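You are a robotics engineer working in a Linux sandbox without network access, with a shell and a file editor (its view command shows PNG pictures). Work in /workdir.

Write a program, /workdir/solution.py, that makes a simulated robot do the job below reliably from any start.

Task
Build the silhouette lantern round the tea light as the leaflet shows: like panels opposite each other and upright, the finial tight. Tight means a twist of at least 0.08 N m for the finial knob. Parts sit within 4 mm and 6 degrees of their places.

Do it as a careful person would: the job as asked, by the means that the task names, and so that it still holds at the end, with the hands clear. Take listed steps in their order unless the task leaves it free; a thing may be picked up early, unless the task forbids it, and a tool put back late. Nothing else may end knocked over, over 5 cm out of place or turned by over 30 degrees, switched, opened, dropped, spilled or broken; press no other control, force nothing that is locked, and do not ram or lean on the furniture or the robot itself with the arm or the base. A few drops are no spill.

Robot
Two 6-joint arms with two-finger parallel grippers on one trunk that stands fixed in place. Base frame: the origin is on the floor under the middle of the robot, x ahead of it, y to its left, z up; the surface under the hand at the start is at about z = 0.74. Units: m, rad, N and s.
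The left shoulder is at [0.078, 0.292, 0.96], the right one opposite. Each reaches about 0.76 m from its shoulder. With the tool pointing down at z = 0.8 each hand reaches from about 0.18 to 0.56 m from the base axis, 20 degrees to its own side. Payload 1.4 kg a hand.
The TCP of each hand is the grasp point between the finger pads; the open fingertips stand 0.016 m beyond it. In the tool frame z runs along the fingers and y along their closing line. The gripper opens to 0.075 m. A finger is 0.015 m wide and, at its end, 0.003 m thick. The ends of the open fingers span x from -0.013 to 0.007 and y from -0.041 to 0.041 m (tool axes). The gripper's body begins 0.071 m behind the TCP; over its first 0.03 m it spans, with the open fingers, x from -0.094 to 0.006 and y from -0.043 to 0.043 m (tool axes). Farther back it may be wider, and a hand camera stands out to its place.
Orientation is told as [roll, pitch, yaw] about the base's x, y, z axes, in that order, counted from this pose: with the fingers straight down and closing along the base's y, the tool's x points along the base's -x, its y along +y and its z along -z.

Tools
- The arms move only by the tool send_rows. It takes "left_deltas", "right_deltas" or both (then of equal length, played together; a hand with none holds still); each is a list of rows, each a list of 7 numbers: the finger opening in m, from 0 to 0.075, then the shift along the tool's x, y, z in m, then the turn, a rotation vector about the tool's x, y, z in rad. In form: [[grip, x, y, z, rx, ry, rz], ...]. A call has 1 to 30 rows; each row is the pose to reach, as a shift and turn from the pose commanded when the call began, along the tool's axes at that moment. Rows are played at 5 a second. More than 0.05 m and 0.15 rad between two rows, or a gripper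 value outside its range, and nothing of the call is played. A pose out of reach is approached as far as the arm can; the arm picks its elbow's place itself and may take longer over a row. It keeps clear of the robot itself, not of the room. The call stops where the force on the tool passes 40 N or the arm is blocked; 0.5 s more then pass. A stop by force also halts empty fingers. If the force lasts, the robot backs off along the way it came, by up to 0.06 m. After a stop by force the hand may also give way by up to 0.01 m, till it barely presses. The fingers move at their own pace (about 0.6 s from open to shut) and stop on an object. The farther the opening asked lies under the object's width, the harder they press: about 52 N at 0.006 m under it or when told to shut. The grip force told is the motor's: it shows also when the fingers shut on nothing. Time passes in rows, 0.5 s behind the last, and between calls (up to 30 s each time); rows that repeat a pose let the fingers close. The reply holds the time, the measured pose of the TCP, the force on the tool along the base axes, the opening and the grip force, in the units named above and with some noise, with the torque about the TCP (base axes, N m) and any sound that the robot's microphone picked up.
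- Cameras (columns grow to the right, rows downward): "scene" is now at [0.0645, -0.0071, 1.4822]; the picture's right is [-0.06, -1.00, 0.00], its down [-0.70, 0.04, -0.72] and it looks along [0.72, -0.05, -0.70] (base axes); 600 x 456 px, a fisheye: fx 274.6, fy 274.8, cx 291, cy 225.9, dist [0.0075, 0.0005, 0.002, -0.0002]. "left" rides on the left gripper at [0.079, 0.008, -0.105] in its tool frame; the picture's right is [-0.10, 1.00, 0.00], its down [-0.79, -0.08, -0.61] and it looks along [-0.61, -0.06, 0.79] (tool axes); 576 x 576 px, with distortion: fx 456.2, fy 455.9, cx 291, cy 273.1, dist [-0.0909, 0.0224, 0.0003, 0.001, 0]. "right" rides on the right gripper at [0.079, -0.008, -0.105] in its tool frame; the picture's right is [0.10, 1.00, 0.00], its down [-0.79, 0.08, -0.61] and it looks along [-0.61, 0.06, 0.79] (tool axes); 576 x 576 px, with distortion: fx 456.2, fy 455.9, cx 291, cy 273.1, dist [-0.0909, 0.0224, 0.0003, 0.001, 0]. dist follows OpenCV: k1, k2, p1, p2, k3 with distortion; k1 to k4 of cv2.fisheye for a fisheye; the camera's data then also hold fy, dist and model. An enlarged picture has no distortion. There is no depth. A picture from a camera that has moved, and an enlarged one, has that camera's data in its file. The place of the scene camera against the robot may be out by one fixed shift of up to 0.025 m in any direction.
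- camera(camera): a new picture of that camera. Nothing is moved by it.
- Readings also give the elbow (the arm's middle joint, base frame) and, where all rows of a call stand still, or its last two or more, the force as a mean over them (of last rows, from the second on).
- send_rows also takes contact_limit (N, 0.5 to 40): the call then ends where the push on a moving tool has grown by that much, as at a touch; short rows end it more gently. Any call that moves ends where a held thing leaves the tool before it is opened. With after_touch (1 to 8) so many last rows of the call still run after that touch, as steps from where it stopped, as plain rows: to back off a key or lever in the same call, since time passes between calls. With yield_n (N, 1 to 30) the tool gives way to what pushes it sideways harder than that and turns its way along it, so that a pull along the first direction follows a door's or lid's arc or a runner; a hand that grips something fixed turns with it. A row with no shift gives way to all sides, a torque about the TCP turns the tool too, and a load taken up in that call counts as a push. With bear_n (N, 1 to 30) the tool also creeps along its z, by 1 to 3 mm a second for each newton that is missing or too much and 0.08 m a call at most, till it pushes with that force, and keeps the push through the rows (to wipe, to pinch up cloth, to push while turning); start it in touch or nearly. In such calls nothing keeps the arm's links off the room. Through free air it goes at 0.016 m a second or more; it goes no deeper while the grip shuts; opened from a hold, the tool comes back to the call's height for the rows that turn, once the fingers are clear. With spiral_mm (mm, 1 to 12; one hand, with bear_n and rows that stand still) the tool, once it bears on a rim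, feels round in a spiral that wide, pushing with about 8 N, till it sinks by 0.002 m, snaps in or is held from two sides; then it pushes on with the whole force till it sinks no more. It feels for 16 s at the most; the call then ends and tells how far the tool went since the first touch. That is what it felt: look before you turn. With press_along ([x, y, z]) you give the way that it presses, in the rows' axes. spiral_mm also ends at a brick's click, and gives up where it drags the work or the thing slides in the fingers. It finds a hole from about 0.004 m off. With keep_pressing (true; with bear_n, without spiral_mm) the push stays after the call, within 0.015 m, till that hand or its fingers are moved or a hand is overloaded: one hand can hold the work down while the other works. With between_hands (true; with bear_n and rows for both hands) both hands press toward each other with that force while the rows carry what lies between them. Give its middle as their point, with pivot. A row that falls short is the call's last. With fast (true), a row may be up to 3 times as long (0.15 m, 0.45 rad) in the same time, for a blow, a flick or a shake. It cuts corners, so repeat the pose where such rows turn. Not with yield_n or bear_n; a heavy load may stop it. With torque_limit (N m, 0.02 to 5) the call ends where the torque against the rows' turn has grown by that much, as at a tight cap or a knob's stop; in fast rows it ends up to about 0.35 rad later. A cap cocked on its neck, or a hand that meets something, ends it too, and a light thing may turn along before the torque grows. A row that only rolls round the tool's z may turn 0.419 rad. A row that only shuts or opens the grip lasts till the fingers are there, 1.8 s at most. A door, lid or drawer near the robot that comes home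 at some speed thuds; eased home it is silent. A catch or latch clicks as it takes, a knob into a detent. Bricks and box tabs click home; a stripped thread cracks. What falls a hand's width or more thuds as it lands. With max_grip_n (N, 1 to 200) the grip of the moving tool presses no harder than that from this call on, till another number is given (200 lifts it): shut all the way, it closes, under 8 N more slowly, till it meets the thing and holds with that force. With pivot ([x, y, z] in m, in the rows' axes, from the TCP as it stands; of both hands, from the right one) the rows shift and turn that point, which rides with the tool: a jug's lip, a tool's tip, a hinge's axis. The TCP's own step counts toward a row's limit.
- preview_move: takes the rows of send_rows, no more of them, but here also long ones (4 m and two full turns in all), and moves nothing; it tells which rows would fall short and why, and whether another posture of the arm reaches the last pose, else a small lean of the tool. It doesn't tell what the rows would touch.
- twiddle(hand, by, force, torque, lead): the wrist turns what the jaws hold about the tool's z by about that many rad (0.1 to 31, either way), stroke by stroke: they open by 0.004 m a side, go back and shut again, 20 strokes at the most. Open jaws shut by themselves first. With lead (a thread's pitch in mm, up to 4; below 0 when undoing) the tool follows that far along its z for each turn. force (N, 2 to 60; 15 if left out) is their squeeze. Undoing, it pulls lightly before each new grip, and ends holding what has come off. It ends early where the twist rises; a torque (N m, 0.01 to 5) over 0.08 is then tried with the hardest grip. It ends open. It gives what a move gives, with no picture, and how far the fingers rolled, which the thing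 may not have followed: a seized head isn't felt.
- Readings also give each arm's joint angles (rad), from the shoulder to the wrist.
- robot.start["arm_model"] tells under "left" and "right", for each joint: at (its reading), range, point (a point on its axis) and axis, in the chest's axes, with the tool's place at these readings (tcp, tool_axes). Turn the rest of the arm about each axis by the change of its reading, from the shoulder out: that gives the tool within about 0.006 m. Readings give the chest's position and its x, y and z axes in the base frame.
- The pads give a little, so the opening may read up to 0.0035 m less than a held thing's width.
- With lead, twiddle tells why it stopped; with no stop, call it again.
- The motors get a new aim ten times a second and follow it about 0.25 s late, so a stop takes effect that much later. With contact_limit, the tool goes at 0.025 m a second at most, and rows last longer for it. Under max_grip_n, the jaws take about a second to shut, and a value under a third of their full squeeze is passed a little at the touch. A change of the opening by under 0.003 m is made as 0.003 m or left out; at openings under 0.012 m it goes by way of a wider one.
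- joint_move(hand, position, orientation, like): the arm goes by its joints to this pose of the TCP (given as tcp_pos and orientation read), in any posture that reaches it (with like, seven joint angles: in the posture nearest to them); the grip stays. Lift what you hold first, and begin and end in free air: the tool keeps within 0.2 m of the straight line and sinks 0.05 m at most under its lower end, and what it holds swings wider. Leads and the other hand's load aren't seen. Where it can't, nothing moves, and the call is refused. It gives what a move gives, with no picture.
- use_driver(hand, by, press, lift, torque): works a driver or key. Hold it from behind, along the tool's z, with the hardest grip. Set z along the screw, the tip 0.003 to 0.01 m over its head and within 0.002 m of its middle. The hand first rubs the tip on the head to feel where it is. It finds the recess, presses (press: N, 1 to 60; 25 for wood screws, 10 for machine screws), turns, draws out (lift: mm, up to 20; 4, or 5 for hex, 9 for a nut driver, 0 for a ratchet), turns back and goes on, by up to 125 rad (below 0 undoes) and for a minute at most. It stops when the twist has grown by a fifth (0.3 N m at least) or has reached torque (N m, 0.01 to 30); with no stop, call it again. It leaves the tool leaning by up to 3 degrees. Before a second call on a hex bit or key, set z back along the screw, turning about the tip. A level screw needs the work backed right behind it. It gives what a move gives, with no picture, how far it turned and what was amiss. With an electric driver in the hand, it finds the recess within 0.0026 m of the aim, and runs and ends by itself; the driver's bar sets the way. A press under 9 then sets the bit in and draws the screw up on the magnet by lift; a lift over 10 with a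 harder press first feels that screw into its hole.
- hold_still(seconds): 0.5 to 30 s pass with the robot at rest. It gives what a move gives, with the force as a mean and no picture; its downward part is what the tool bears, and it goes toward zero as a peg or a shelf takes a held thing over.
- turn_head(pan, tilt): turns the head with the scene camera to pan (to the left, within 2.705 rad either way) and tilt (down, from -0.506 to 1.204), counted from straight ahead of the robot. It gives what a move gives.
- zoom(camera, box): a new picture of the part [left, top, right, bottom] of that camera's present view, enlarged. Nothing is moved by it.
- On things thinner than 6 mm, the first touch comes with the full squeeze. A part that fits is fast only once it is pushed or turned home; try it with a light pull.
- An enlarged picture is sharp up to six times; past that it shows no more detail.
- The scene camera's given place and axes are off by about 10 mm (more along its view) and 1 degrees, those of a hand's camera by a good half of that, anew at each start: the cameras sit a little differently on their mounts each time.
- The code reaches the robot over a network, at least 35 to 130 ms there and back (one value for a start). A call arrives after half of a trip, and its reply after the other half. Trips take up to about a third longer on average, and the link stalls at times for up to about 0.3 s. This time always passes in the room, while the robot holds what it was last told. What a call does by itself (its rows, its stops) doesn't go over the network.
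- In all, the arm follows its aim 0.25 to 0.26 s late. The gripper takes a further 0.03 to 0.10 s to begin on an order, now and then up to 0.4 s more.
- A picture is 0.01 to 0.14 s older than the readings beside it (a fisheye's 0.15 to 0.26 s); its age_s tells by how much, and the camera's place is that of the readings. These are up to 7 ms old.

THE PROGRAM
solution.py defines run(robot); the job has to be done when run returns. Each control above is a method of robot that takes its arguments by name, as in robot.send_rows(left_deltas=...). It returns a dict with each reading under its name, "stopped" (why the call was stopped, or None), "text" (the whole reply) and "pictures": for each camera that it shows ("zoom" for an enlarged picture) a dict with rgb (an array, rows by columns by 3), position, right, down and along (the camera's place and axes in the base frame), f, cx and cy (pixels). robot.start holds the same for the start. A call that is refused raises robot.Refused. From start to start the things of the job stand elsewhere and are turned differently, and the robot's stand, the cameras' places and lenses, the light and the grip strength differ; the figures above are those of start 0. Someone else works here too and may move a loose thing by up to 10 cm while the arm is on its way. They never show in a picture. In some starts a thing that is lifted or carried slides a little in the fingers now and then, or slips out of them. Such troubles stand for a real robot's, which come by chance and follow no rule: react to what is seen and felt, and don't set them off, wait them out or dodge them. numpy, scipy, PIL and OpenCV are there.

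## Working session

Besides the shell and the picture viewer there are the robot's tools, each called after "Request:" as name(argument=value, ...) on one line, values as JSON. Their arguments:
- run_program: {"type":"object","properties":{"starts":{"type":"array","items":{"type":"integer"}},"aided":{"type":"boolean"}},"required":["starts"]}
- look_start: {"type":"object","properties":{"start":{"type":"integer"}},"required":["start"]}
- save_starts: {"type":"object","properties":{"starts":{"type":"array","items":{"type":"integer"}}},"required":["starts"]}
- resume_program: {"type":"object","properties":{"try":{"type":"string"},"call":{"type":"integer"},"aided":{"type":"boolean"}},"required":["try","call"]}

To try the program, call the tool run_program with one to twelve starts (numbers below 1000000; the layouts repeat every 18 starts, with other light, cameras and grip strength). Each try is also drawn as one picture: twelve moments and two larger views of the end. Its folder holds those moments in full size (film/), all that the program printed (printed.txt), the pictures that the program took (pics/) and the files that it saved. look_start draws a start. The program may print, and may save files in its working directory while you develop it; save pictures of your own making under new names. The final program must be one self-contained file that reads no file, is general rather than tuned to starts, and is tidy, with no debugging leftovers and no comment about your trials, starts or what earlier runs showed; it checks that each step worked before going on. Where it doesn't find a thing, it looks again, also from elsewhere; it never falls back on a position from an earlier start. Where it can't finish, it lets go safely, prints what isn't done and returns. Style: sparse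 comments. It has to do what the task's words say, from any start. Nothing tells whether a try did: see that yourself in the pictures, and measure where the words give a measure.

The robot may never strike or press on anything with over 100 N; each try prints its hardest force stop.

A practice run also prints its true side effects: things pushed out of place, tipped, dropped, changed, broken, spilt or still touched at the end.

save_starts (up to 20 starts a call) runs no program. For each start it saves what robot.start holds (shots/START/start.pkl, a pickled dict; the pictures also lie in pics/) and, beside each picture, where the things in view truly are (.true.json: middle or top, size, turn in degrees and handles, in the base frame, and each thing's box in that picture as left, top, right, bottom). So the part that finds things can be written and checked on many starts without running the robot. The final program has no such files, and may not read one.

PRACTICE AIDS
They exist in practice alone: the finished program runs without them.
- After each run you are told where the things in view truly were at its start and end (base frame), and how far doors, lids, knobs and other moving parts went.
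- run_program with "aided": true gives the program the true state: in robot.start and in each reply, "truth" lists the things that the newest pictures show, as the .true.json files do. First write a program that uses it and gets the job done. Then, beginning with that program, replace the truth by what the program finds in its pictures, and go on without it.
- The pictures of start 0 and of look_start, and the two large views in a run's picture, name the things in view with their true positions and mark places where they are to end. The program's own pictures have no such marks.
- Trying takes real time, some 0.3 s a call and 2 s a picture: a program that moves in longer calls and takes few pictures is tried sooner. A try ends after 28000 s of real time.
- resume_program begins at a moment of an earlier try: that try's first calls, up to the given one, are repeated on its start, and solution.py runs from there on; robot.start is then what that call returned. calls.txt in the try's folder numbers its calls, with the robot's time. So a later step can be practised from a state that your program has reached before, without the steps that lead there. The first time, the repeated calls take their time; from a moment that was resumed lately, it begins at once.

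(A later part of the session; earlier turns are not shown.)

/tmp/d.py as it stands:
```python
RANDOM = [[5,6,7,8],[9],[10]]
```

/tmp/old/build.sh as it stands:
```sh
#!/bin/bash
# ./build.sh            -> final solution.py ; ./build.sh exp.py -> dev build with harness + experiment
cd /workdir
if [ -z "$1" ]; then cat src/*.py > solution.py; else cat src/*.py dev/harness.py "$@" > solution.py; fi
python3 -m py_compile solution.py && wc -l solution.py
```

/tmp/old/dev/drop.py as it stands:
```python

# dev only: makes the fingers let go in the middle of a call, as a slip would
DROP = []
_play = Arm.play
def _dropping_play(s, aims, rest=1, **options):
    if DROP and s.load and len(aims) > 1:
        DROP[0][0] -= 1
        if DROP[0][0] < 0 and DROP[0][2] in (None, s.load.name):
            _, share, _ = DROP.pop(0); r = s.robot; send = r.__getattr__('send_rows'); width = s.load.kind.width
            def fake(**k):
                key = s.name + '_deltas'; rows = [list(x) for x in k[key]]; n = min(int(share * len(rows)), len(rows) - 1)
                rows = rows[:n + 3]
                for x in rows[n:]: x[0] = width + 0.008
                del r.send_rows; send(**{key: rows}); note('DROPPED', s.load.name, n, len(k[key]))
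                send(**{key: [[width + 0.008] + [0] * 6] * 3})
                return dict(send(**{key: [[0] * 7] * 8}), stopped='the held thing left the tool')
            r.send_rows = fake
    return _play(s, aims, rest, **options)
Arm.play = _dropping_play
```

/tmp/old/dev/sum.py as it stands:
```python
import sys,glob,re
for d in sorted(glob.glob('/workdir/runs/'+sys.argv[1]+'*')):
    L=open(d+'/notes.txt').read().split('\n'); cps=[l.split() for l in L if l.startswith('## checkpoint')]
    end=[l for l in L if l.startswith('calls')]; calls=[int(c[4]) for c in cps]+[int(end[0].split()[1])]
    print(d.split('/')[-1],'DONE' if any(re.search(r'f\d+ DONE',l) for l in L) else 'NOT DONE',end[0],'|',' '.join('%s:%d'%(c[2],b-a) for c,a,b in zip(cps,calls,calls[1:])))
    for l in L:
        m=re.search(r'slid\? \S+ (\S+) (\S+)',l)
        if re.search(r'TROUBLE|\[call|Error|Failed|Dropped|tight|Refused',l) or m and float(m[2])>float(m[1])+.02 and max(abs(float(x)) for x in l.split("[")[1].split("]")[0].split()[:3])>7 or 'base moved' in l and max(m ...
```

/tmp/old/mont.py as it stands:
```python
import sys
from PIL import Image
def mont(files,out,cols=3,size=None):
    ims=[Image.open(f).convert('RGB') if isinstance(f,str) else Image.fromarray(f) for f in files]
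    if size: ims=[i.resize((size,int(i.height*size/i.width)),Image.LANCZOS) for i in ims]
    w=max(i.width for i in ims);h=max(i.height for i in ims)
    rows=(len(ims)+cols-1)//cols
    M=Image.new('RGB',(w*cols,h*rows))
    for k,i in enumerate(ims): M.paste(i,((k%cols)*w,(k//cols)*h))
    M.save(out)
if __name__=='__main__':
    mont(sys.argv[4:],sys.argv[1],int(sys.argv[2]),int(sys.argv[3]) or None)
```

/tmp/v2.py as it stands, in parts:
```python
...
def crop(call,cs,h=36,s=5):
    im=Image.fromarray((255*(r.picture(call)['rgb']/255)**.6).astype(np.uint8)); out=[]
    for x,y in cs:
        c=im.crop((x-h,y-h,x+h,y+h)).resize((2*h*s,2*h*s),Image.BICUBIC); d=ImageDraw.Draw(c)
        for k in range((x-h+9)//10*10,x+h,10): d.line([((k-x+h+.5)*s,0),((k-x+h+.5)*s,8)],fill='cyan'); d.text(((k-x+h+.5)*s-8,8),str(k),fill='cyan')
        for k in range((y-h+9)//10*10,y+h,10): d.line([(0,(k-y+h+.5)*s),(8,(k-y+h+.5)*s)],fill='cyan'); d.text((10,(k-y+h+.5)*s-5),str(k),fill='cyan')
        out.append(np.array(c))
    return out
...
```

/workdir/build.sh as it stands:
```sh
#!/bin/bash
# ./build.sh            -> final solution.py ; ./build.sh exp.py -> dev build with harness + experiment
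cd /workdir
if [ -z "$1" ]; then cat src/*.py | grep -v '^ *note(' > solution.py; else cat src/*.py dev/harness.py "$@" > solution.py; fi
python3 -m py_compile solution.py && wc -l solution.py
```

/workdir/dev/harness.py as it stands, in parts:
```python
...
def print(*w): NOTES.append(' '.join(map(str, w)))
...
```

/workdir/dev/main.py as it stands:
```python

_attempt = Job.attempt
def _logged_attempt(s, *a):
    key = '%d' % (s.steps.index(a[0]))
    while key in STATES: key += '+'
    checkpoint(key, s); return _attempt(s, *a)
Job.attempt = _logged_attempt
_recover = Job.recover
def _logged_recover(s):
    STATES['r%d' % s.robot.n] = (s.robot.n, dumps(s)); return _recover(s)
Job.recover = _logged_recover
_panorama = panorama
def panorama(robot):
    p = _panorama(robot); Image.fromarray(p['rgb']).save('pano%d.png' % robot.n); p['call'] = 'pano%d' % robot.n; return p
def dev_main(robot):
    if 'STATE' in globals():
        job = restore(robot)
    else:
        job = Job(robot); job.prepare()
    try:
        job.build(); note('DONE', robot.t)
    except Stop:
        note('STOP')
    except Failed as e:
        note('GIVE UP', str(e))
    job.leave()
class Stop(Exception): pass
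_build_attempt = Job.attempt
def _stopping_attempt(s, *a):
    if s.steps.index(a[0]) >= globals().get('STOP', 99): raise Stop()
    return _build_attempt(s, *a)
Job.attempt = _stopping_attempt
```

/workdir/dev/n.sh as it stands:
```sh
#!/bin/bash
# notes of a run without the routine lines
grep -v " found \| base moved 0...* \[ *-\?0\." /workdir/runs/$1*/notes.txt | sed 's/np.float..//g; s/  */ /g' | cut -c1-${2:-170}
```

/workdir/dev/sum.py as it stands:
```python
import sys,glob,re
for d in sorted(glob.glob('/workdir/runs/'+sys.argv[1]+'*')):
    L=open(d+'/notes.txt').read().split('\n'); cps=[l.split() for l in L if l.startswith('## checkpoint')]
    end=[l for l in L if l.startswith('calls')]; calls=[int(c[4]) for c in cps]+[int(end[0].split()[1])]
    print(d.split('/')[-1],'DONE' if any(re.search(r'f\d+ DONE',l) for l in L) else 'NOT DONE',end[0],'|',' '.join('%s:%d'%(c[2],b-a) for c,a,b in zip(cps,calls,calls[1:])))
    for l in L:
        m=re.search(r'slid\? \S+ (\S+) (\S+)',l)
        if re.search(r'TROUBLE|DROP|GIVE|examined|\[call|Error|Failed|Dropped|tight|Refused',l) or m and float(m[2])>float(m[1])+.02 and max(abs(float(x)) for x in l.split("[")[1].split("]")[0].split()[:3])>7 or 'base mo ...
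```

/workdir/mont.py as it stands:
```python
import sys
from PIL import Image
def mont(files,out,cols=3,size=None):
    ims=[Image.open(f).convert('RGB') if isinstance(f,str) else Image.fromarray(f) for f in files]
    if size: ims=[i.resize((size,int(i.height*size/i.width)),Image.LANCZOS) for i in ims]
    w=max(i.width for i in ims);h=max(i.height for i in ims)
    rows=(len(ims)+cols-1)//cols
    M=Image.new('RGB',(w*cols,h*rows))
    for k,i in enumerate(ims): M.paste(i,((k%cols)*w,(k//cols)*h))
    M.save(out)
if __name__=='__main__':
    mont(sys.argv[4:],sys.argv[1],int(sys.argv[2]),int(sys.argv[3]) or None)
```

```bash
cd /workdir && echo "RANDOM = [[0,1,2,3,4],[5,6,7,8],[9,10]]" > /tmp/d.py && ./build.sh dev/drop.py /tmp/d.py dev/main.py
```

```text
2738 solution.py
```

Request:
run_program(starts=[135,136,137,138,139,140])

```text
start 135: the program ran to its end; ended at 1696 s after 899 calls; force stops 0; side effects: none; picture: runs/049_start135/film.png
truly, at the start (base frame, m): battery tea light middle [0.277, 0.203, 0.766], turned -79.0 degrees; corner post middle [0.427, 0.298, 0.803], turned -90.0 degrees; corner post middle [0.427, 0.253, 0.803], turned -90.0 degrees; corner post middle [0.427, 0.208, 0.803], turned -90.0 degrees; corner post middle [0.427, 0.163, 0.803], turned -90.0 degrees; fir tree panel middle [0.455, -0.12, 0.792], turned -90.0 degrees; butterfly panel middle [0.455, -0.22, 0.792], turned -90.0 degrees; fir tree panel middle [0.365, -0.22, 0.792], turned -90.0 degrees; butterfly panel middle [0.365, -0.12, 0.792], turned -90.0 degrees; lantern roof middle [0.269, -0.174, 0.776], turned 165.0 degrees; finial knob middle [0.311, 0.129, 0.764], turned -39.0 degrees; pendant box middle [0.372, -0.66, 0.749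], turned -86.0 degrees; wax tin middle [0.462, -0.66, 0.748], turned -90.0 degrees
truly, at the end (base frame, m): corner post middle [0.408, -0.006, 0.809], turned 179.0 degrees; corner post middle [0.408, 0.066, 0.809], turned 0.0 degrees; corner post middle [0.336, -0.006, 0.809], turned 179.0 degrees; corner post middle [0.336, 0.066, 0.809], turned 180.0 degrees; fir tree panel middle [0.336, 0.031, 0.818], turned -90.0 degrees; butterfly panel middle [0.371, -0.006, 0.818], turned 179.0 degrees; lantern roof middle [0.372, 0.031, 0.883], turned 89.0 degrees; finial knob middle [0.372, 0.031, 0.92], turned -43.0 degrees; pendant box middle [0.372, -0.66, 0.749], turned -86.0 degrees; wax tin middle [0.462, -0.66, 0.748], turned -90.0 degrees
 897 f436 DONE 1683.8

start 136: the program ran to its end; ended at 3770 s after 1557 calls; force stops 0; side effects: none; picture: runs/049_start136/film.png
truly, at the start (base frame, m): battery tea light middle [0.339, 0.11, 0.766], turned -162.0 degrees; corner post middle [0.527, 0.198, 0.803], turned -90.0 degrees; corner post middle [0.527, 0.153, 0.803], turned -90.0 degrees; corner post middle [0.527, 0.108, 0.803], turned -90.0 degrees; corner post middle [0.527, 0.063, 0.803], turned -90.0 degrees; fir tree panel middle [0.555, -0.22, 0.792], turned -90.0 degrees; butterfly panel middle [0.555, -0.32, 0.792], turned -90.0 degrees; fir tree panel middle [0.465, -0.32, 0.792], turned -90.0 degrees; butterfly panel middle [0.465, -0.22, 0.792], turned -90.0 degrees; lantern roof middle [0.392, -0.297, 0.776], turned 95.0 degrees; finial knob middle [0.58, 0.245, 0.764], turned -133.0 degrees; pendant box middle [0.472, -0.76, 0.749], turned -86.0 degrees
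truly, at the end (base frame, m): battery tea light middle [0.469, -0.069, 0.792], turned -178.0 degrees; corner post middle [0.616, 0.001, 0.746], turned 0.0 degrees; corner post middle [0.506, -0.105, 0.809], turned -90.0 degrees; corner post middle [0.434, -0.105, 0.809], turned -180.0 degrees; corner post middle [0.506, -0.033, 0.809], turned -89.0 degrees; fir tree panel middle [0.552, -0.219, 0.792], turned -90.0 degrees; butterfly panel middle [0.552, -0.319, 0.792], turned -90.0 degrees; fir tree panel middle [0.462, -0.319, 0.792], turned -90.0 degrees; butterfly panel middle [0.462, -0.219, 0.792], turned -90.0 degrees; lantern roof middle [0.391, -0.297, 0.776], turned 96.0 degrees; finial knob middle [0.578, 0.246, 0.764], turned -131.0 degrees
1555 f449 GIVE UP the post lay where it couldn't be taken

start 137: the program ran to its end; ended at 1253 s after 712 calls; force stops 0; side effects: none; picture: runs/049_start137/film.png
truly, at the start (base frame, m): battery tea light middle [0.287, 0.045, 0.766], turned 170.0 degrees; corner post middle [0.477, 0.198, 0.803], turned -90.0 degrees; corner post middle [0.477, 0.153, 0.803], turned -90.0 degrees; corner post middle [0.477, 0.108, 0.803], turned -90.0 degrees; corner post middle [0.477, 0.063, 0.803], turned -90.0 degrees; fir tree panel middle [0.505, -0.22, 0.792], turned -90.0 degrees; butterfly panel middle [0.505, -0.32, 0.792], turned -90.0 degrees; fir tree panel middle [0.415, -0.32, 0.792], turned -90.0 degrees; butterfly panel middle [0.415, -0.22, 0.792], turned -90.0 degrees; lantern roof middle [0.325, -0.348, 0.776], turned -86.0 degrees; lantern base middle [0.422, -0.07, 0.765], turned -90.0 degrees; green job board middle [0.392, -0.07, 0.756], turned -90.0 degrees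; lantern leaflet middle [0.693, -0.075, 0.873], turned -85.0 degrees
truly, at the end (base frame, m): corner post middle [0.458, -0.105, 0.809], turned 180.0 degrees; corner post middle [0.458, -0.033, 0.809], turned 0.0 degrees; corner post middle [0.386, -0.106, 0.809], turned -90.0 degrees; corner post middle [0.385, -0.033, 0.809], turned 0.0 degrees; fir tree panel middle [0.386, -0.069, 0.818], turned -90.0 degrees; butterfly panel middle [0.421, -0.105, 0.818], turned 180.0 degrees; lantern roof middle [0.422, -0.07, 0.883], turned 90.0 degrees; finial knob middle [0.422, -0.07, 0.92], turned 12.0 degrees
 710 f387 DONE 1242.1

start 138: the program ran to its end; ended at 1497 s after 812 calls; force stops 0; side effects: none; picture: runs/049_start138/film.png
truly, at the start (base frame, m): battery tea light middle [0.373, -0.018, 0.766], turned 40.0 degrees; corner post middle [0.527, 0.197, 0.803], turned -90.0 degrees; corner post middle [0.527, 0.152, 0.803], turned -90.0 degrees; corner post middle [0.527, 0.107, 0.803], turned -90.0 degrees; corner post middle [0.527, 0.062, 0.803], turned -90.0 degrees; fir tree panel middle [0.555, -0.22, 0.792], turned -90.0 degrees; butterfly panel middle [0.555, -0.32, 0.792], turned -90.0 degrees; fir tree panel middle [0.465, -0.32, 0.792], turned -90.0 degrees; butterfly panel middle [0.465, -0.22, 0.792], turned -90.0 degrees; lantern roof middle [0.389, -0.232, 0.776], turned -16.0 degrees; finial knob middle [0.48, 0.051, 0.764], turned -51.0 degrees; pendant box middle [0.472, -0.76, 0.749], turned -86.0 degrees
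truly, at the end (base frame, m): corner post middle [0.508, -0.106, 0.809], turned -91.0 degrees; corner post middle [0.508, -0.034, 0.809], turned -1.0 degrees; corner post middle [0.436, -0.106, 0.809], turned 180.0 degrees; corner post middle [0.436, -0.034, 0.809], turned 0.0 degrees; fir tree panel middle [0.436, -0.069, 0.818], turned 89.0 degrees; butterfly panel middle [0.471, -0.106, 0.818], turned 179.0 degrees; lantern roof middle [0.472, -0.07, 0.883], turned 0.0 degrees; finial knob middle [0.472, -0.07, 0.92], turned 3.0 degrees
 810 f446 DONE 1486.4

start 139: the program ran to its end; ended at 1253 s after 736 calls; force stops 0; side effects: none; picture: runs/049_start139/film.png
truly, at the start (base frame, m): battery tea light middle [0.293, 0.006, 0.766], turned -14.0 degrees; corner post middle [0.477, 0.248, 0.803], turned -90.0 degrees; corner post middle [0.477, 0.203, 0.803], turned -90.0 degrees; corner post middle [0.477, 0.158, 0.803], turned -90.0 degrees; corner post middle [0.477, 0.113, 0.803], turned -90.0 degrees; fir tree panel middle [0.505, -0.17, 0.792], turned -90.0 degrees; butterfly panel middle [0.505, -0.27, 0.792], turned -90.0 degrees; fir tree panel middle [0.415, -0.27, 0.792], turned -90.0 degrees; butterfly panel middle [0.415, -0.17, 0.792], turned -90.0 degrees; lantern roof middle [0.317, -0.21, 0.776], turned -90.0 degrees; finial knob middle [0.431, 0.297, 0.764], turned -156.0 degrees; lantern base middle [0.422, -0.02, 0.765], turned -90.0 degrees; green job board middle [0.392, -0.02, 0.756], turned -90.0 degrees; lantern leaflet middle [0.657, -0.055, 0.873], turned -91.0 degrees
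truly, at the end (base frame, m): corner post middle [0.457, -0.054, 0.809], turned -1.0 degrees; corner post middle [0.457, 0.018, 0.809], turned 179.0 degrees; corner post middle [0.385, -0.054, 0.809], turned -90.0 degrees; corner post middle [0.385, 0.018, 0.809], turned -91.0 degrees; fir tree panel middle [0.385, -0.018, 0.818], turned -90.0 degrees; lantern roof middle [0.421, -0.018, 0.884], turned -91.0 degrees; finial knob middle [0.421, -0.018, 0.92], turned -146.0 degrees; pendant box middle [0.422, -0.71, 0.749], turned -86.0 degrees; wax tin middle [0.512, -0.71, 0.748], turned -90.0 degrees
 734 f436 DONE 1241.8

start 140: the program ran to its end; ended at 1359 s after 748 calls; force stops 0; side effects: none; picture: runs/049_start140/film.png
truly, at the start (base frame, m): battery tea light middle [0.258, 0.208, 0.766], turned -112.0 degrees; corner post middle [0.427, 0.247, 0.803], turned -90.0 degrees; corner post middle [0.427, 0.202, 0.803], turned -90.0 degrees; corner post middle [0.427, 0.157, 0.803], turned -90.0 degrees; corner post middle [0.427, 0.112, 0.803], turned -90.0 degrees; fir tree panel middle [0.455, -0.17, 0.792], turned -90.0 degrees; butterfly panel middle [0.455, -0.27, 0.792], turned -90.0 degrees; fir tree panel middle [0.365, -0.27, 0.792], turned -90.0 degrees; butterfly panel middle [0.365, -0.17, 0.792], turned -90.0 degrees; lantern roof middle [0.267, -0.21, 0.776], turned -90.0 degrees; finial knob middle [0.385, 0.178, 0.764], turned -88.0 degrees; lantern base middle [0.372, -0.02, 0.765], turned -90.0 degrees; green job board middle [0.342, -0.02, 0.756], turned -90.0 degrees; lantern leaflet middle [0.64, -0.038, 0.873], turned -93.0 degrees
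truly, at the end (base frame, m): corner post middle [0.408, -0.056, 0.809], turned -1.0 degrees; corner post middle [0.408, 0.017, 0.809], turned 89.0 degrees; corner post middle [0.336, -0.056, 0.809], turned -91.0 degrees; corner post middle [0.335, 0.016, 0.809], turned -91.0 degrees; fir tree panel middle [0.335, -0.019, 0.818], turned -90.0 degrees; lantern roof middle [0.372, -0.019, 0.883], turned 0.0 degrees; finial knob middle [0.372, -0.019, 0.92], turned -107.0 degrees; pendant box middle [0.372, -0.71, 0.749], turned -86.0 degrees; wax tin middle [0.462, -0.71, 0.748], turned -90.0 degrees
 746 f404 DONE 1346.9
```

```bash
cd /workdir && python3 dev/sum.py 049 | grep -v "^ *\[call" | grep "DONE\|GIVE\|TROUBLE\|DROPPED" | cut -c1-130 | awk '!/136/ || 1' | head -70
```

```text
049_start135 DONE calls 899 cpu 302 fits 436 | 0:29 1:33 2:29 2+:55 3:32 4:34 5:38 6:41 7:29 7+:54 8:40 9:33 10:31 10+:48 10++:44 
     134 f60 DROPPED post 3 6
     136 f60 TROUBLE the post has slipped out of the fingers
     362 f175 DROPPED panel 1 4
     364 f175 TROUBLE the panel has slipped out of the fingers
     521 f265 DROPPED finial 13 30
     523 f265 TROUBLE the finial has slipped out of the fingers
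     573 f275 TROUBLE the finial lay where it couldn't be taken
     619 f284 TROUBLE the finial lay where it couldn't be taken
     665 f290 TROUBLE the finial is to be taken anew
     706 f299 TROUBLE the finial is to be taken anew
049_start136 NOT DONE calls 1557 cpu 1627 fits 449 | 0:29 1:28 1+:45 1++:53 1+++:50 1++++:40 1+++++:39 1++++++:56 2:24 2+:42 2++:4
     107 f46 DROPPED post 3 6
     109 f46 TROUBLE the post has slipped out of the fingers
     159 f59 TROUBLE the post lay where it couldn't be taken
     209 f78 TROUBLE the post lay where it couldn't be taken
     260 f91 TROUBLE the post lay where it couldn't be taken
     301 f98 TROUBLE the post lay where it couldn't be taken
     341 f112 TROUBLE the post isn't where it was
     419 f145 TROUBLE the post lay where it couldn't be taken
     461 f152 TROUBLE the post lay where it couldn't be taken
     503 f159 TROUBLE the post lay where it couldn't be taken
     544 f166 TROUBLE the post lay where it couldn't be taken
     725 f251 TROUBLE the post lay where it couldn't be taken
     769 f264 TROUBLE the post lay where it couldn't be taken
     807 f272 TROUBLE the post lay where it couldn't be taken
     853 f286 TROUBLE the post lay where it couldn't be taken
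     898 f300 TROUBLE the post lay where it couldn't be taken
     942 f313 TROUBLE the post lay where it couldn't be taken
    1026 f349 TROUBLE the post lay where it couldn't be taken
    1066 f357 TROUBLE the post lay where it couldn't be taken
    1115 f371 TROUBLE the post isn't to be seen
    1165 f380 TROUBLE the post isn't to be seen
    1212 f393 TROUBLE the post lay where it couldn't be taken
    1274 f405 TROUBLE the post isn't to be seen
    1322 f418 TROUBLE the post lay where it couldn't be taken
    1381 f428 TROUBLE the post lay where it couldn't be taken
    1425 f433 TROUBLE the post lay where it couldn't be taken
    1468 f439 TROUBLE the post lay where it couldn't be taken
    1510 f444 TROUBLE the post lay where it couldn't be taken
    1555 f449 TROUBLE the post lay where it couldn't be taken
    1555 f449 GIVE UP the post lay where it couldn't be taken
049_start137 DONE calls 712 cpu 235 fits 387 | 0:25 1:53 2:33 3:37 4:34 5:48 6:29 6+:50 7:44 8:45 9:28 9+:38 10:186
      96 f40 DROPPED post 1 6
     301 f154 DROPPED panel 3 7
     303 f154 TROUBLE the panel has slipped out of the fingers
     469 f251 DROPPED roof 25 30
     471 f251 TROUBLE the roof has slipped out of the fingers
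049_start138 DONE calls 812 cpu 309 fits 446 | 0:30 1:40 2:17 2+:36 3:41 4:33 4+:45 5:69 6:43 7:43 8:30 8+:42 9:29 9+:42 10:210
     134 f64 TROUBLE the left arm was stopped on its way
     239 f106 DROPPED post 3 6
     241 f106 TROUBLE the post has slipped out of the fingers
     470 f240 DROPPED panel 3 4
     472 f240 TROUBLE the panel has slipped out of the fingers
     541 f268 DROPPED roof 7 18
     543 f268 TROUBLE the roof has slipped out of the fingers
049_start139 DONE calls 736 cpu 223 fits 436 | 0:23 1:51 2:34 3:39 4:37 5:51 6:46 7:28 7+:46 8:34 9:35 10:28 10+:222
      92 f40 DROPPED post 3 8
     352 f186 DROPPED panel 0 4
     354 f186 TROUBLE the panel has slipped out of the fingers
     495 f265 DROPPED finial 8 9
     497 f265 TROUBLE the finial has slipped out of the fingers
049_start140 DONE calls 748 cpu 257 fits 404 | 0:26 1:37 2:35 3:31 3+:40 4:34 5:39 6:45 7:43 8:29 8+:70 9:27 9+:37 10:192
     173 f76 DROPPED post 2 6
     175 f76 TROUBLE the post has slipped out of the fingers
     402 f199 DROPPED panel 0 4
     404 f199 TROUBLE the panel has slipped out of the fingers
     499 f258 DROPPED roof 2 9
     501 f258 TROUBLE the roof has slipped out of the fingers
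```

```bash
cd /workdir && cat src/i_carry.py
```

```text
# ---------------------------------------------------------------- taking, handing over and setting down

class Handler(Finder):
    def spot(self, arm, part, enough=0.45):
        """Finds a part from the hand that hovers over it or holds it; if need be, at another height."""
        view, before, start = arm.view(corners_of(part), 0.018), part.T, part.world()
        spread, best = part.kind.play if part.parent else part.kind.slack, (0, before)
        steps = (0.0012,) * 3 + (0.014,) * 3
        lines = [span(2.6 * s, step) if s > 2 * step else [0] for s, step in zip(spread * MM, steps)]
        if part.kind is KINDS["panel"]:
            lines[0], lines[3] = span(0.006, 0.002), span(0.12, 0.02)
        for lines[2] in (lines[2], span(0.006, 0.002)):
            if best[0] < 0.65:
                part.T = before
                part.T = before @ inv(start) @ seek([view], part, self.known(), start @ grid(*lines))[0]
                best = max(best, (self.measure([view], {part: spread}, 0.002), part.T), key=lambda b: b[0])
        support, part.T = best
        note("spot", part.name, support, twist_of(inv(before) @ part.T) * 1000)
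        if support < enough:
            part.T, part.doubtful = before, not part.parent
            raise Failed("the %s isn't where it was" % part.name)

    def take(self, part, uses):
        """Has a hand hold the part for one of its uses; tells the arm and that use's place."""
        if part.lying:
            self.right(part, uses)
        for arm in self.arms:
            if arm.load is part:
                poses, place = self.best_use(self.open_room(arm, part), part, inv(part.T), uses)[1]
                break
        else:
            part.T, part.parent, part.seat = part.world(), None, None
            plan = self.plan(part, uses, self.arms)
            if plan is None:
                raise Failed("no way to take and place the " + part.name)
            arm, R, grip, (poses, place) = plan
            self.pick(part, arm, R, grip)
        self.set_errand(arm, [P @ inv(part.T) for P in poses])
        return arm, place

    def pick(self, part, arm, R, grip):
        part.T = part.T @ R
        T = part.T @ grip
        up = unit(EZ - T[2, 1] * T[:3, 1])
        above = part.headroom(T, up) * up
        self.picks.append((arm, T))
        arm.set_grip(part.kind.wide, max_grip_n=part.kind.force)
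        self.go(arm, nudged(T, above))
        self.spot(arm, part)
        self.grasp(arm, part, part.kind, grip, above)
        arm.rise(part.kind.rise + 0.005)
        if part.kind.stand:
            # So high that the foot is out of its stand however far the part slides.
            arm.rise(above[2] - HEADROOM + part.kind.stand - part.kind.rise)
        self.get_clear(arm, 2 * MM)

    def grasp(self, arm, part, kind, grip, above):
        """Comes down on a part from above, shuts the fingers on it and takes it for the hand's load."""
        goal = part.world() @ grip
        if arm.reach(nudged(goal, above), 2.5 * MM) > 7 * MM:
            raise Failed("the hand doesn't get over the " + part.name)
        there = arm.reach(goal, 1.5 * MM) < 7 * MM
        miss = twist_of(inv(arm.hand.T) @ goal)
        if there:
            arm.set_grip(0)
            arm.play([], rest=3)
        note("take", arm.name, np.round(np.arcsin(grip[0, 2]) / DEG), miss * 1000, arm.width)
        if not there or not max(kind.width - 0.006, 0.0006) < arm.width < kind.width + 0.002:
            arm.set_grip(kind.wide)
            arm.slide(nudged(arm.hand.T, above))
            raise Failed("the fingers don't get hold of the " + part.name)
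        part.T = twist(miss if part.shape is ROOF else miss * [1, 0, 1, 0, 1, 0]) @ inv(grip)
        part.parent, arm.load, arm.girth = arm.hand, part, kind.width

    def release(self, arm):
        arm.relax()
        part = arm.unload()
        arm.set_grip(part.kind.free)
        arm.rise(part.headroom(arm.hand.T))

    def get_clear(self, arm, margin=0.012):
        if arm.grip == 0 and not arm.load:
            arm.set_grip(min(arm.width + 0.015, OPEN))
        for _ in range(6):
            if self.room(arm).clearance(arm.q) < margin:
                arm.rise(0.02)

    def right(self, part, uses):
        """Takes a lying part from the side. A large one is handed to the other hand, which takes it from the top;
        a small one, or one that can't be handed over, is set down in the open."""
        holds = {arm: [] if part.shape in (LIGHT, FINIAL) else self.holds_for(arm, part, uses) for arm in self.arms}
        if not part.parent:
            givers, anywhere = [arm for arm in self.arms if holds[arm.twin]], [([], None)]
            plan = self.plan(part, anywhere, givers) or self.plan(part, anywhere, self.arms)
            if plan is None:
                self.draw_out(part)
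                raise Failed("the %s lay where it couldn't be taken" % part.name)
            self.pick(part, *plan[:3])
        giver, = [arm for arm in self.arms if arm.load is part]
        self.spot(giver, part)
        meeting = self.meeting(giver, holds[giver.twin])
        if meeting is None:
            self.set_down(giver)
            raise Failed("the %s is to be taken anew" % part.name)
        self.hand_over(giver, *meeting)

    def plan_drawing(self, part):
        """An arm, its pose on a lying part and a level shift that brings the part into the open."""
        rng, best, corners = np.random.default_rng(), (np.inf, None), np.vstack(part.shape.pieces)
        rooms, shifts = [self.open_room(arm, part) for arm in self.arms], []
        for angle, length in product(span(np.pi, np.pi / 12), (0.05, 0.08)):
            shift = length * turn(angle * EZ)[0]
            clear = [rooms[0].distance(placed(part.shape, nudged(part.T, k * shift))) for k in np.linspace(0, 1, 5)]
            if min(clear) > min(clear[0], 0.004) - 2 * MM:
                stray = np.abs(apply(inv(self.board.T), corners_of(part).mean(0) + shift)[:2]) - BOARD_HALF
                shifts.append((100 * (0.05 - clear[-1]) + 10 * length + 30 * max(stray.max(), 0), shift))
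        for _ in range(3000 * bool(shifts)):
            room, (cost, shift) = rooms[rng.integers(2)], shifts[rng.integers(len(shifts))]
            along, yaw, lean, roll = rng.uniform([0.1, -2, -0.3, -0.5], [0.9, 2, 0.9, 0.5])
            point = apply(part.T, [0, corners[:, 1].max(), along * part.height])
            R, lever = upright(yaw, lean) @ turn(roll * EX), point - corners_of(part).mean(0)
            T = pose(point - R @ max(FINGERTIPS, key=lambda tip: -R[2] @ tip), R)
            cost += lean ** 2 + roll ** 2 + 30 * np.linalg.norm(lever) - 30 * lever @ unit(shift)
            if cost < best[0] and off_the_board(T, 0):
                cost += room.troubles([nudged(T, d) for d in (0.04 * EZ, 0.004 * EZ, shift / 2, shift)], 0)
                best = min(best, (cost, (room.arm, inv(part.T) @ T, shift)), key=lambda b: b[0])
        note("draw", best[0], best[1] and (best[1][0].name, best[1][1][:3, 2:].T, best[1][2]))
        return best[1]

    def draw_out(self, part):
        """Draws a lying part along the board, under the shut fingertips."""
        plan = part.shape is not ROOF and self.plan_drawing(part)
        if plan:
            arm, hold, shift = plan
            arm.set_grip(0, max_grip_n=10)
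            self.go(arm, nudged(part.T @ hold, 0.04 * EZ))
            self.spot(arm, part)
            T, part.doubtful = part.T @ hold, True
            if arm.reach(nudged(T, 0.01 * EZ), 1.5 * MM) < 7 * MM:
                arm.press(between(arm.hand.T, T, 5), ANY, -4 * EZ, ANY)
                arm.press(between(T, nudged(T, shift), 12), ANY, unit(shift) - 4 * EZ, -4 * EZ)
            arm.rise(0.04)

    def holds_for(self, arm, part, uses):
        """The best few grips from the top with which an arm could fit a part, and their costs."""
        room, stand_in = self.open_room(arm, part), Part(part.name, part.T)
        holds = [(cost + self.best_use(room, stand_in, grip, uses)[0], grip) for cost, grip in stand_in.kind.holds]
        return sorted((hold for hold in holds if hold[0] < np.inf), key=lambda hold: hold[0])[:8]

    def meeting(self, giver, holds):
        """Joint positions of the giver, a turn of its load and the other hand's grip, at which both are at ease
        and the part shows apart from the giver's hand."""
        part, taker, rng = giver.load, giver.twin, np.random.default_rng()
        kind, best = KINDS[part.name], (np.inf, None)
        own, room = Room(giver, self.things + [self.trunk]), self.open_room(taker, part)
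        for k in range(1200 * bool(holds)):
            if k >= 500 and best[0] < 3:
                break
            x, y, z, yaw, lean, roll = rng.uniform([0.25, -0.1, 0.88, -2, 0, -0.8], [0.45, 0.15, 1.05, 0.3, 1.4, 0.8])
            spin = rng.uniform(-2, 2) * (k >= 500)
            T = pose([x, y * giver.side, z], upright(yaw * giver.side, lean) @ turn(roll * EX) @ turn(spin * EZ))
            q = giver.joints(T, margin=0.15)
            if q is None or own.clearance(q) < 0.035:
                continue
            P, hand = T @ part.T, Frame(T, shape=giver.hand.shape)
            near, axis = Room(taker, [hand]), apply(P, np.linspace(0, part.height, 12)[:, None] * EZ)
            for (cost, grip), R in product(holds, kind.turns):
                H, cost = P @ R @ grip, cost + own.trouble(T, giver.width)
                if cost < best[0] and H[:3, 2] @ unit(H[:3, 3] - taker.points[1]) > 0.2:
                    hover = nudged(H, 0.06 * P[:3, 2])
                    hits = ray_hits(apply(hover, taker.eye.T[:3, 3]), axis, hand, 6 * MM)
                    unseen = np.mean(hits < (np.inf if part.shape.black else 1))
                    cost += room.troubles([H, hover], kind.wide) + 5 * unseen ** 2
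                    apart = near.clearance(taker.joints(H), kind.wide) if cost < best[0] else 0
                    if apart > 0.012 and cost + 0.06 / apart < best[0]:
                        best = cost + 0.06 / apart, (q, R, grip)
        note("meeting", best[0], best[1] and giver.tool(best[1][0])[:3, 2:].T)
        return best[1]

    def hand_over(self, giver, q, R, grip):
        part, taker = giver.load, giver.twin
        kind, wide = KINDS[part.name], part.kind.wide
        self.park(taker)
        self.travel(giver, q)
        with suppress(Failed):
            self.spot(giver, part, 0.8)
        grip, up = R @ grip, part.world()[:3, 2]
        above = part.headroom(part.world() @ grip, up) * up
        taker.set_grip(kind.wide, max_grip_n=kind.force)
        self.travel(taker, taker.joints(nudged(part.world() @ grip, above)))
        for _ in range(2):
            taker.reach(nudged(part.world() @ grip, above), 2.5 * MM)
            if not self.locate(taker, taker.view(corners_of(part), 0.018), part, 0.008):
                raise Failed("the %s isn't seen in the other hand" % part.name)
            note("meet", part.support, gap(taker.tool(taker.q), taker.hand.T) * 1000)
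            taker.learn(False)
        self.grasp(taker, part, kind, grip, above)
        part.T, part.lying, giver.load = part.T @ R, False, None
        giver.set_grip(wide)
        giver.slide(giver.hand.T @ pose(-0.04 * EZ))
        self.park(giver)

    def set_down(self, arm):
        """Sets the load down on a free spot of the board: a short part as upright as can be, a long one
        flat and pointing ahead."""
        part, rng, best = arm.load, np.random.default_rng(), (np.inf, None)
        room, corners = self.open_room(arm, part), np.vstack(part.shape.pieces)
        for _ in range(4000):
            x, y, yaw, lean = rng.uniform([*(0.04 - BOARD_HALF), -2, -0.6], [*(BOARD_HALF - 0.04), 2, 0.9])
            P = pose(R=upright(yaw, lean)) @ part.T
            offsets = corners @ P[:3, :3].T
            P[:3, 3] = apply(self.board.T, [x, y, -offsets[:, 2].min()]) - offsets.mean(0) * [1, 1, 0]
            tilt, T = np.arccos(P[2, 2].clip(-1, 1)), P @ inv(part.T)
            if part.shape in (POST, PANEL):
                fault = abs(P[2, 2]) + 0.2 * (1 - P[0, 2])
            else:
                fault = tilt if tilt < 0.45 else 1.3 + abs(P[2, 2]) + 0.3 * P[0, 2]
            cost = 10 * fault + 5 * abs(P[1, 3]) + 20 * max(0, 0.17 - np.linalg.norm(gap(P, self.base.T)[:2]))
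            if cost < best[0] and off_the_board(T, part.kind.free):
                cost += 0.03 / max(room.distance(placed(part.shape, P)) - 0.01, 1e-6)
                if cost < best[0]:
                    cost += room.troubles([T, nudged(T, 0.05 * EZ)], part.kind.free)
                    best = min(best, (cost, P), key=lambda b: b[0])
        if best[0] > 100:
            raise Failed("no place to set the %s down" % part.name)
        note("set down", best[0], best[1][:3, 3] * 1000, best[1][:3, 2])
        self.go(arm, nudged(best[1], 0.05 * EZ) @ inv(part.T))
        arm.push(nudged(best[1], -2 * MM * EZ), 10, ANY, -EZ, ANY)
        self.release(arm)
```

```bash
cd /workdir && dev/n.sh 049_start136 150 | grep -v "found\|base moved\|checkpoint" | sed -n '/DROPPED/,$p' | awk '$1<350 || $1>1020' | grep "examined\|draw\|spot\|fallen\|TROUBLE\|take\|plan" | head -60; dev/n.sh 049_start138 220 | grep -B4 -A1 "was stopped"; ls runs/049_start136/pano*
```

```text
 109 f46 TROUBLE the post has slipped out of the fingers
 144 f52 examined post [(0.36), (0.88)] [117.3 278.8 -22.3] 0.0025
 150 f58 examined post [(0.19), (0.88)] [118.3 276.1 -25.8] 0.008
 150 f58 draw 8.57 ('left', array([[ 0.31, -0.95, 0.06],
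 154 f59 spot post 0.87 [ 1. -0. 2.4 0.4 -1.2 0. ]
 159 f59 TROUBLE the post lay where it couldn't be taken
 189 f65 examined post [(0.15), (0.88)] [143.7 170.4 -31.8] 0.0104
 195 f71 examined post [(0.09), (0.54)] [ 72. 224.1 -28.5] 1.0
 201 f77 examined post [(0.33), (0.85)] [ 59.4 226.2 -26.8] 1.0
 201 f77 draw 4.99 ('left', array([[ 0.34, -0.94, 0.07],
 204 f78 spot post 0.9 [ 1.4 -3. 2. 27.3 7.5 35.2]
 209 f78 TROUBLE the post lay where it couldn't be taken
 232 f84 examined post [(0.94), (0.66)] [ 57.3 224. -26.5] 1.0
 252 f90 examined post [(0.78), (0.89)] [151.1 169.5 -30. ] -0.0236
 252 f90 draw 6.17 ('left', array([[ 0.33, -0.93, 0.17],
 256 f91 spot post 0.9 [ 1. -3.9 -1.2 19.9 16.7 33.4]
 260 f91 TROUBLE the post lay where it couldn't be taken
 292 f97 examined post [(0.22), (0.87)] [161.2 239.7 -33. ] 0.0027
 292 f97 draw 4.69 ('left', array([[ 0.54, -0.72, 0.44],
 295 f98 spot post 0.96 [ 1.2 -2.7 0.9 2.5 2.5 -1.2]
 301 f98 TROUBLE the post lay where it couldn't be taken
 332 f104 examined post [(0.14), (0.63)] [127.7 181.1 -31.9] -0.042
 338 f110 examined post [(0.53), (0.71)] [125.7 182. -29.7] 0.0076
 338 f110 draw 3.28 ('left', array([[ 0.41, -0.89, 0.19],
 341 f112 spot post 0.34 [-5.4 -0.4 4.7 1.7 81. 0.5]
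 341 f112 TROUBLE the post isn't where it was
1026 f349 TROUBLE the post lay where it couldn't be taken
1059 f355 examined post [(0.95), (0.95)] [133.6 228.1 -30.6] -0.0017
1059 f355 draw 2.19 ('left', array([[ 0.65, -0.71, 0.28],
1062 f357 spot post 0.48 [ 0.3 0.1 -0. 1.5 7.9 -0. ]
1066 f357 TROUBLE the post lay where it couldn't be taken
1098 f363 examined post [(0.48), (0.52)] [130.3 194.3 -28.2] 0.0054
1104 f369 examined post [(0.51), (0.5)] [131.1 194.5 -29.5] -0.0416
1115 f371 TROUBLE the post isn't to be seen
1148 f375 examined post [(0.46), (0.57)] [128.8 84.2 -27.8] 0.0576
1154 f380 examined post [(0.52), (0.53)] [128.7 85.1 -27. ] 0.0491
1165 f380 TROUBLE the post isn't to be seen
1199 f385 examined post [(0.56), (0.59)] [127.4 85.4 -24.7] 0.0185
1205 f391 examined post [(0.56), (0.56)] [126.9 85.8 -24.6] 0.006
1205 f391 draw 1.74 ('left', array([[ 0.55, -0.79, 0.27],
1208 f393 spot post 0.54 [-8.1 0. -6. 1.3 5.3 -0. ]
1212 f393 TROUBLE the post lay where it couldn't be taken
1257 f399 examined post [(0.5), (0.5)] [134.9 192.5 -27.2] 0.0054
1263 f405 examined post [(0.48), (0.5)] [132.5 192.7 -28. ] 0.006
1274 f405 TROUBLE the post isn't to be seen
1308 f410 examined post [(0.53), (0.59)] [126.4 86.3 -23.2] 0.0202
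1313 f416 examined post [(0.52), (0.55)] [131.1 85. -26.7] 0.0471
1313 f416 draw 1.92 ('left', array([[ 0.55, -0.78, 0.29],
1316 f418 spot post 0.57 [-7.4 -0. 4.8 0.5 11. 0. ]
1322 f418 TROUBLE the post lay where it couldn't be taken
1367 f422 examined post [(0.63), (0.57)] [130.6 63.9 -27.3] 0.0111
1373 f426 examined post [(0.63), (0.55)] [131.2 63.6 -28.2] 0.0076
1373 f426 draw 2.12 ('left', array([[ 0.58, -0.79, 0.21],
1376 f428 spot post 0.64 [ -1.2 -0.6 1.8 -3.3 -45.3 -2.6]
1381 f428 TROUBLE the post lay where it couldn't be taken
1415 f432 examined post [(0.21), (0.85)] [131.2 128.8 -29.4] -0.0254
1415 f432 draw 2.16 ('right', array([[ 0.21, -0.8 , -0.56],
1419 f433 spot post 0.79 [ -1.3 1.6 5.3 -16.8 -20.5 -59.4]
1425 f433 TROUBLE the post lay where it couldn't be taken
1460 f438 examined post [(0.94), (0.95)] [136.2 60.9 -31.8] -0.0137
 127 f60 fit_post [ 0.6 0.1 -19.9] [-1.4 21.6 3.5] 0.85
 132 f64 confirm post 0.91 [ 0.3 -0.1 0. -2.5 -2. 0. ]
## checkpoint 2 call 132 t 268.0
 [call 134 send_rows] None | left hand out of reach, approached as far as the arm can: row 1 (row 1: the arm can't take that pose from this posture; short by 0.024 m and 0.035 rad)
 134 f64 TROUBLE the left arm was stopped on its way
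 149 f64 base moved [-0.15 0.11 -0.02 0. 0. 0.73]
runs/049_start136/pano1041.png
runs/049_start136/pano1053.png
runs/049_start136/pano1080.png
runs/049_start136/pano1092.png
runs/049_start136/pano1129.png
runs/049_start136/pano1141.png
runs/049_start136/pano1179.png
runs/049_start136/pano1190.png
runs/049_start136/pano12.png
runs/049_start136/pano1239.png
runs/049_start136/pano1251.png
runs/049_start136/pano127.png
runs/049_start136/pano1288.png
runs/049_start136/pano1299.png
runs/049_start136/pano1349.png
runs/049_start136/pano1360.png
runs/049_start136/pano138.png
runs/049_start136/pano1395.png
runs/049_start136/pano1406.png
runs/049_start136/pano1440.png
runs/049_start136/pano1451.png
runs/049_start136/pano1482.png
runs/049_start136/pano1493.png
runs/049_start136/pano1525.png
runs/049_start136/pano1537.png
runs/049_start136/pano172.png
runs/049_start136/pano183.png
runs/049_start136/pano225.png
runs/049_start136/pano244.png
runs/049_start136/pano275.png
runs/049_start136/pano286.png
runs/049_start136/pano315.png
runs/049_start136/pano326.png
runs/049_start136/pano354.png
runs/049_start136/pano365.png
runs/049_start136/pano434.png
runs/049_start136/pano446.png
runs/049_start136/pano476.png
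runs/049_start136/pano488.png
runs/049_start136/pano516.png
runs/049_start136/pano528.png
runs/049_start136/pano570.png
runs/049_start136/pano582.png
runs/049_start136/pano698.png
runs/049_start136/pano739.png
runs/049_start136/pano750.png
runs/049_start136/pano783.png
runs/049_start136/pano794.png
runs/049_start136/pano822.png
runs/049_start136/pano833.png
runs/049_start136/pano866.png
runs/049_start136/pano877.png
runs/049_start136/pano911.png
runs/049_start136/pano922.png
runs/049_start136/pano955.png
runs/049_start136/pano966.png
```

```bash
cd /workdir && python3 - <<'E'
from PIL import Image
import numpy as np
from mont import mont
ims=[]
for n in (127,172,275,315,1041,1440):
    im=Image.open('runs/049_start136/pano%d.png'%n).convert('RGB'); w,h=im.size
    ims.append(np.array(im.crop((int(w*.2),int(h*.0),int(w*.65),int(h*.55)))))
print(im.size); mont(ims,'/tmp/a.png',3,None)
E
```

```text
(1997, 791)
```

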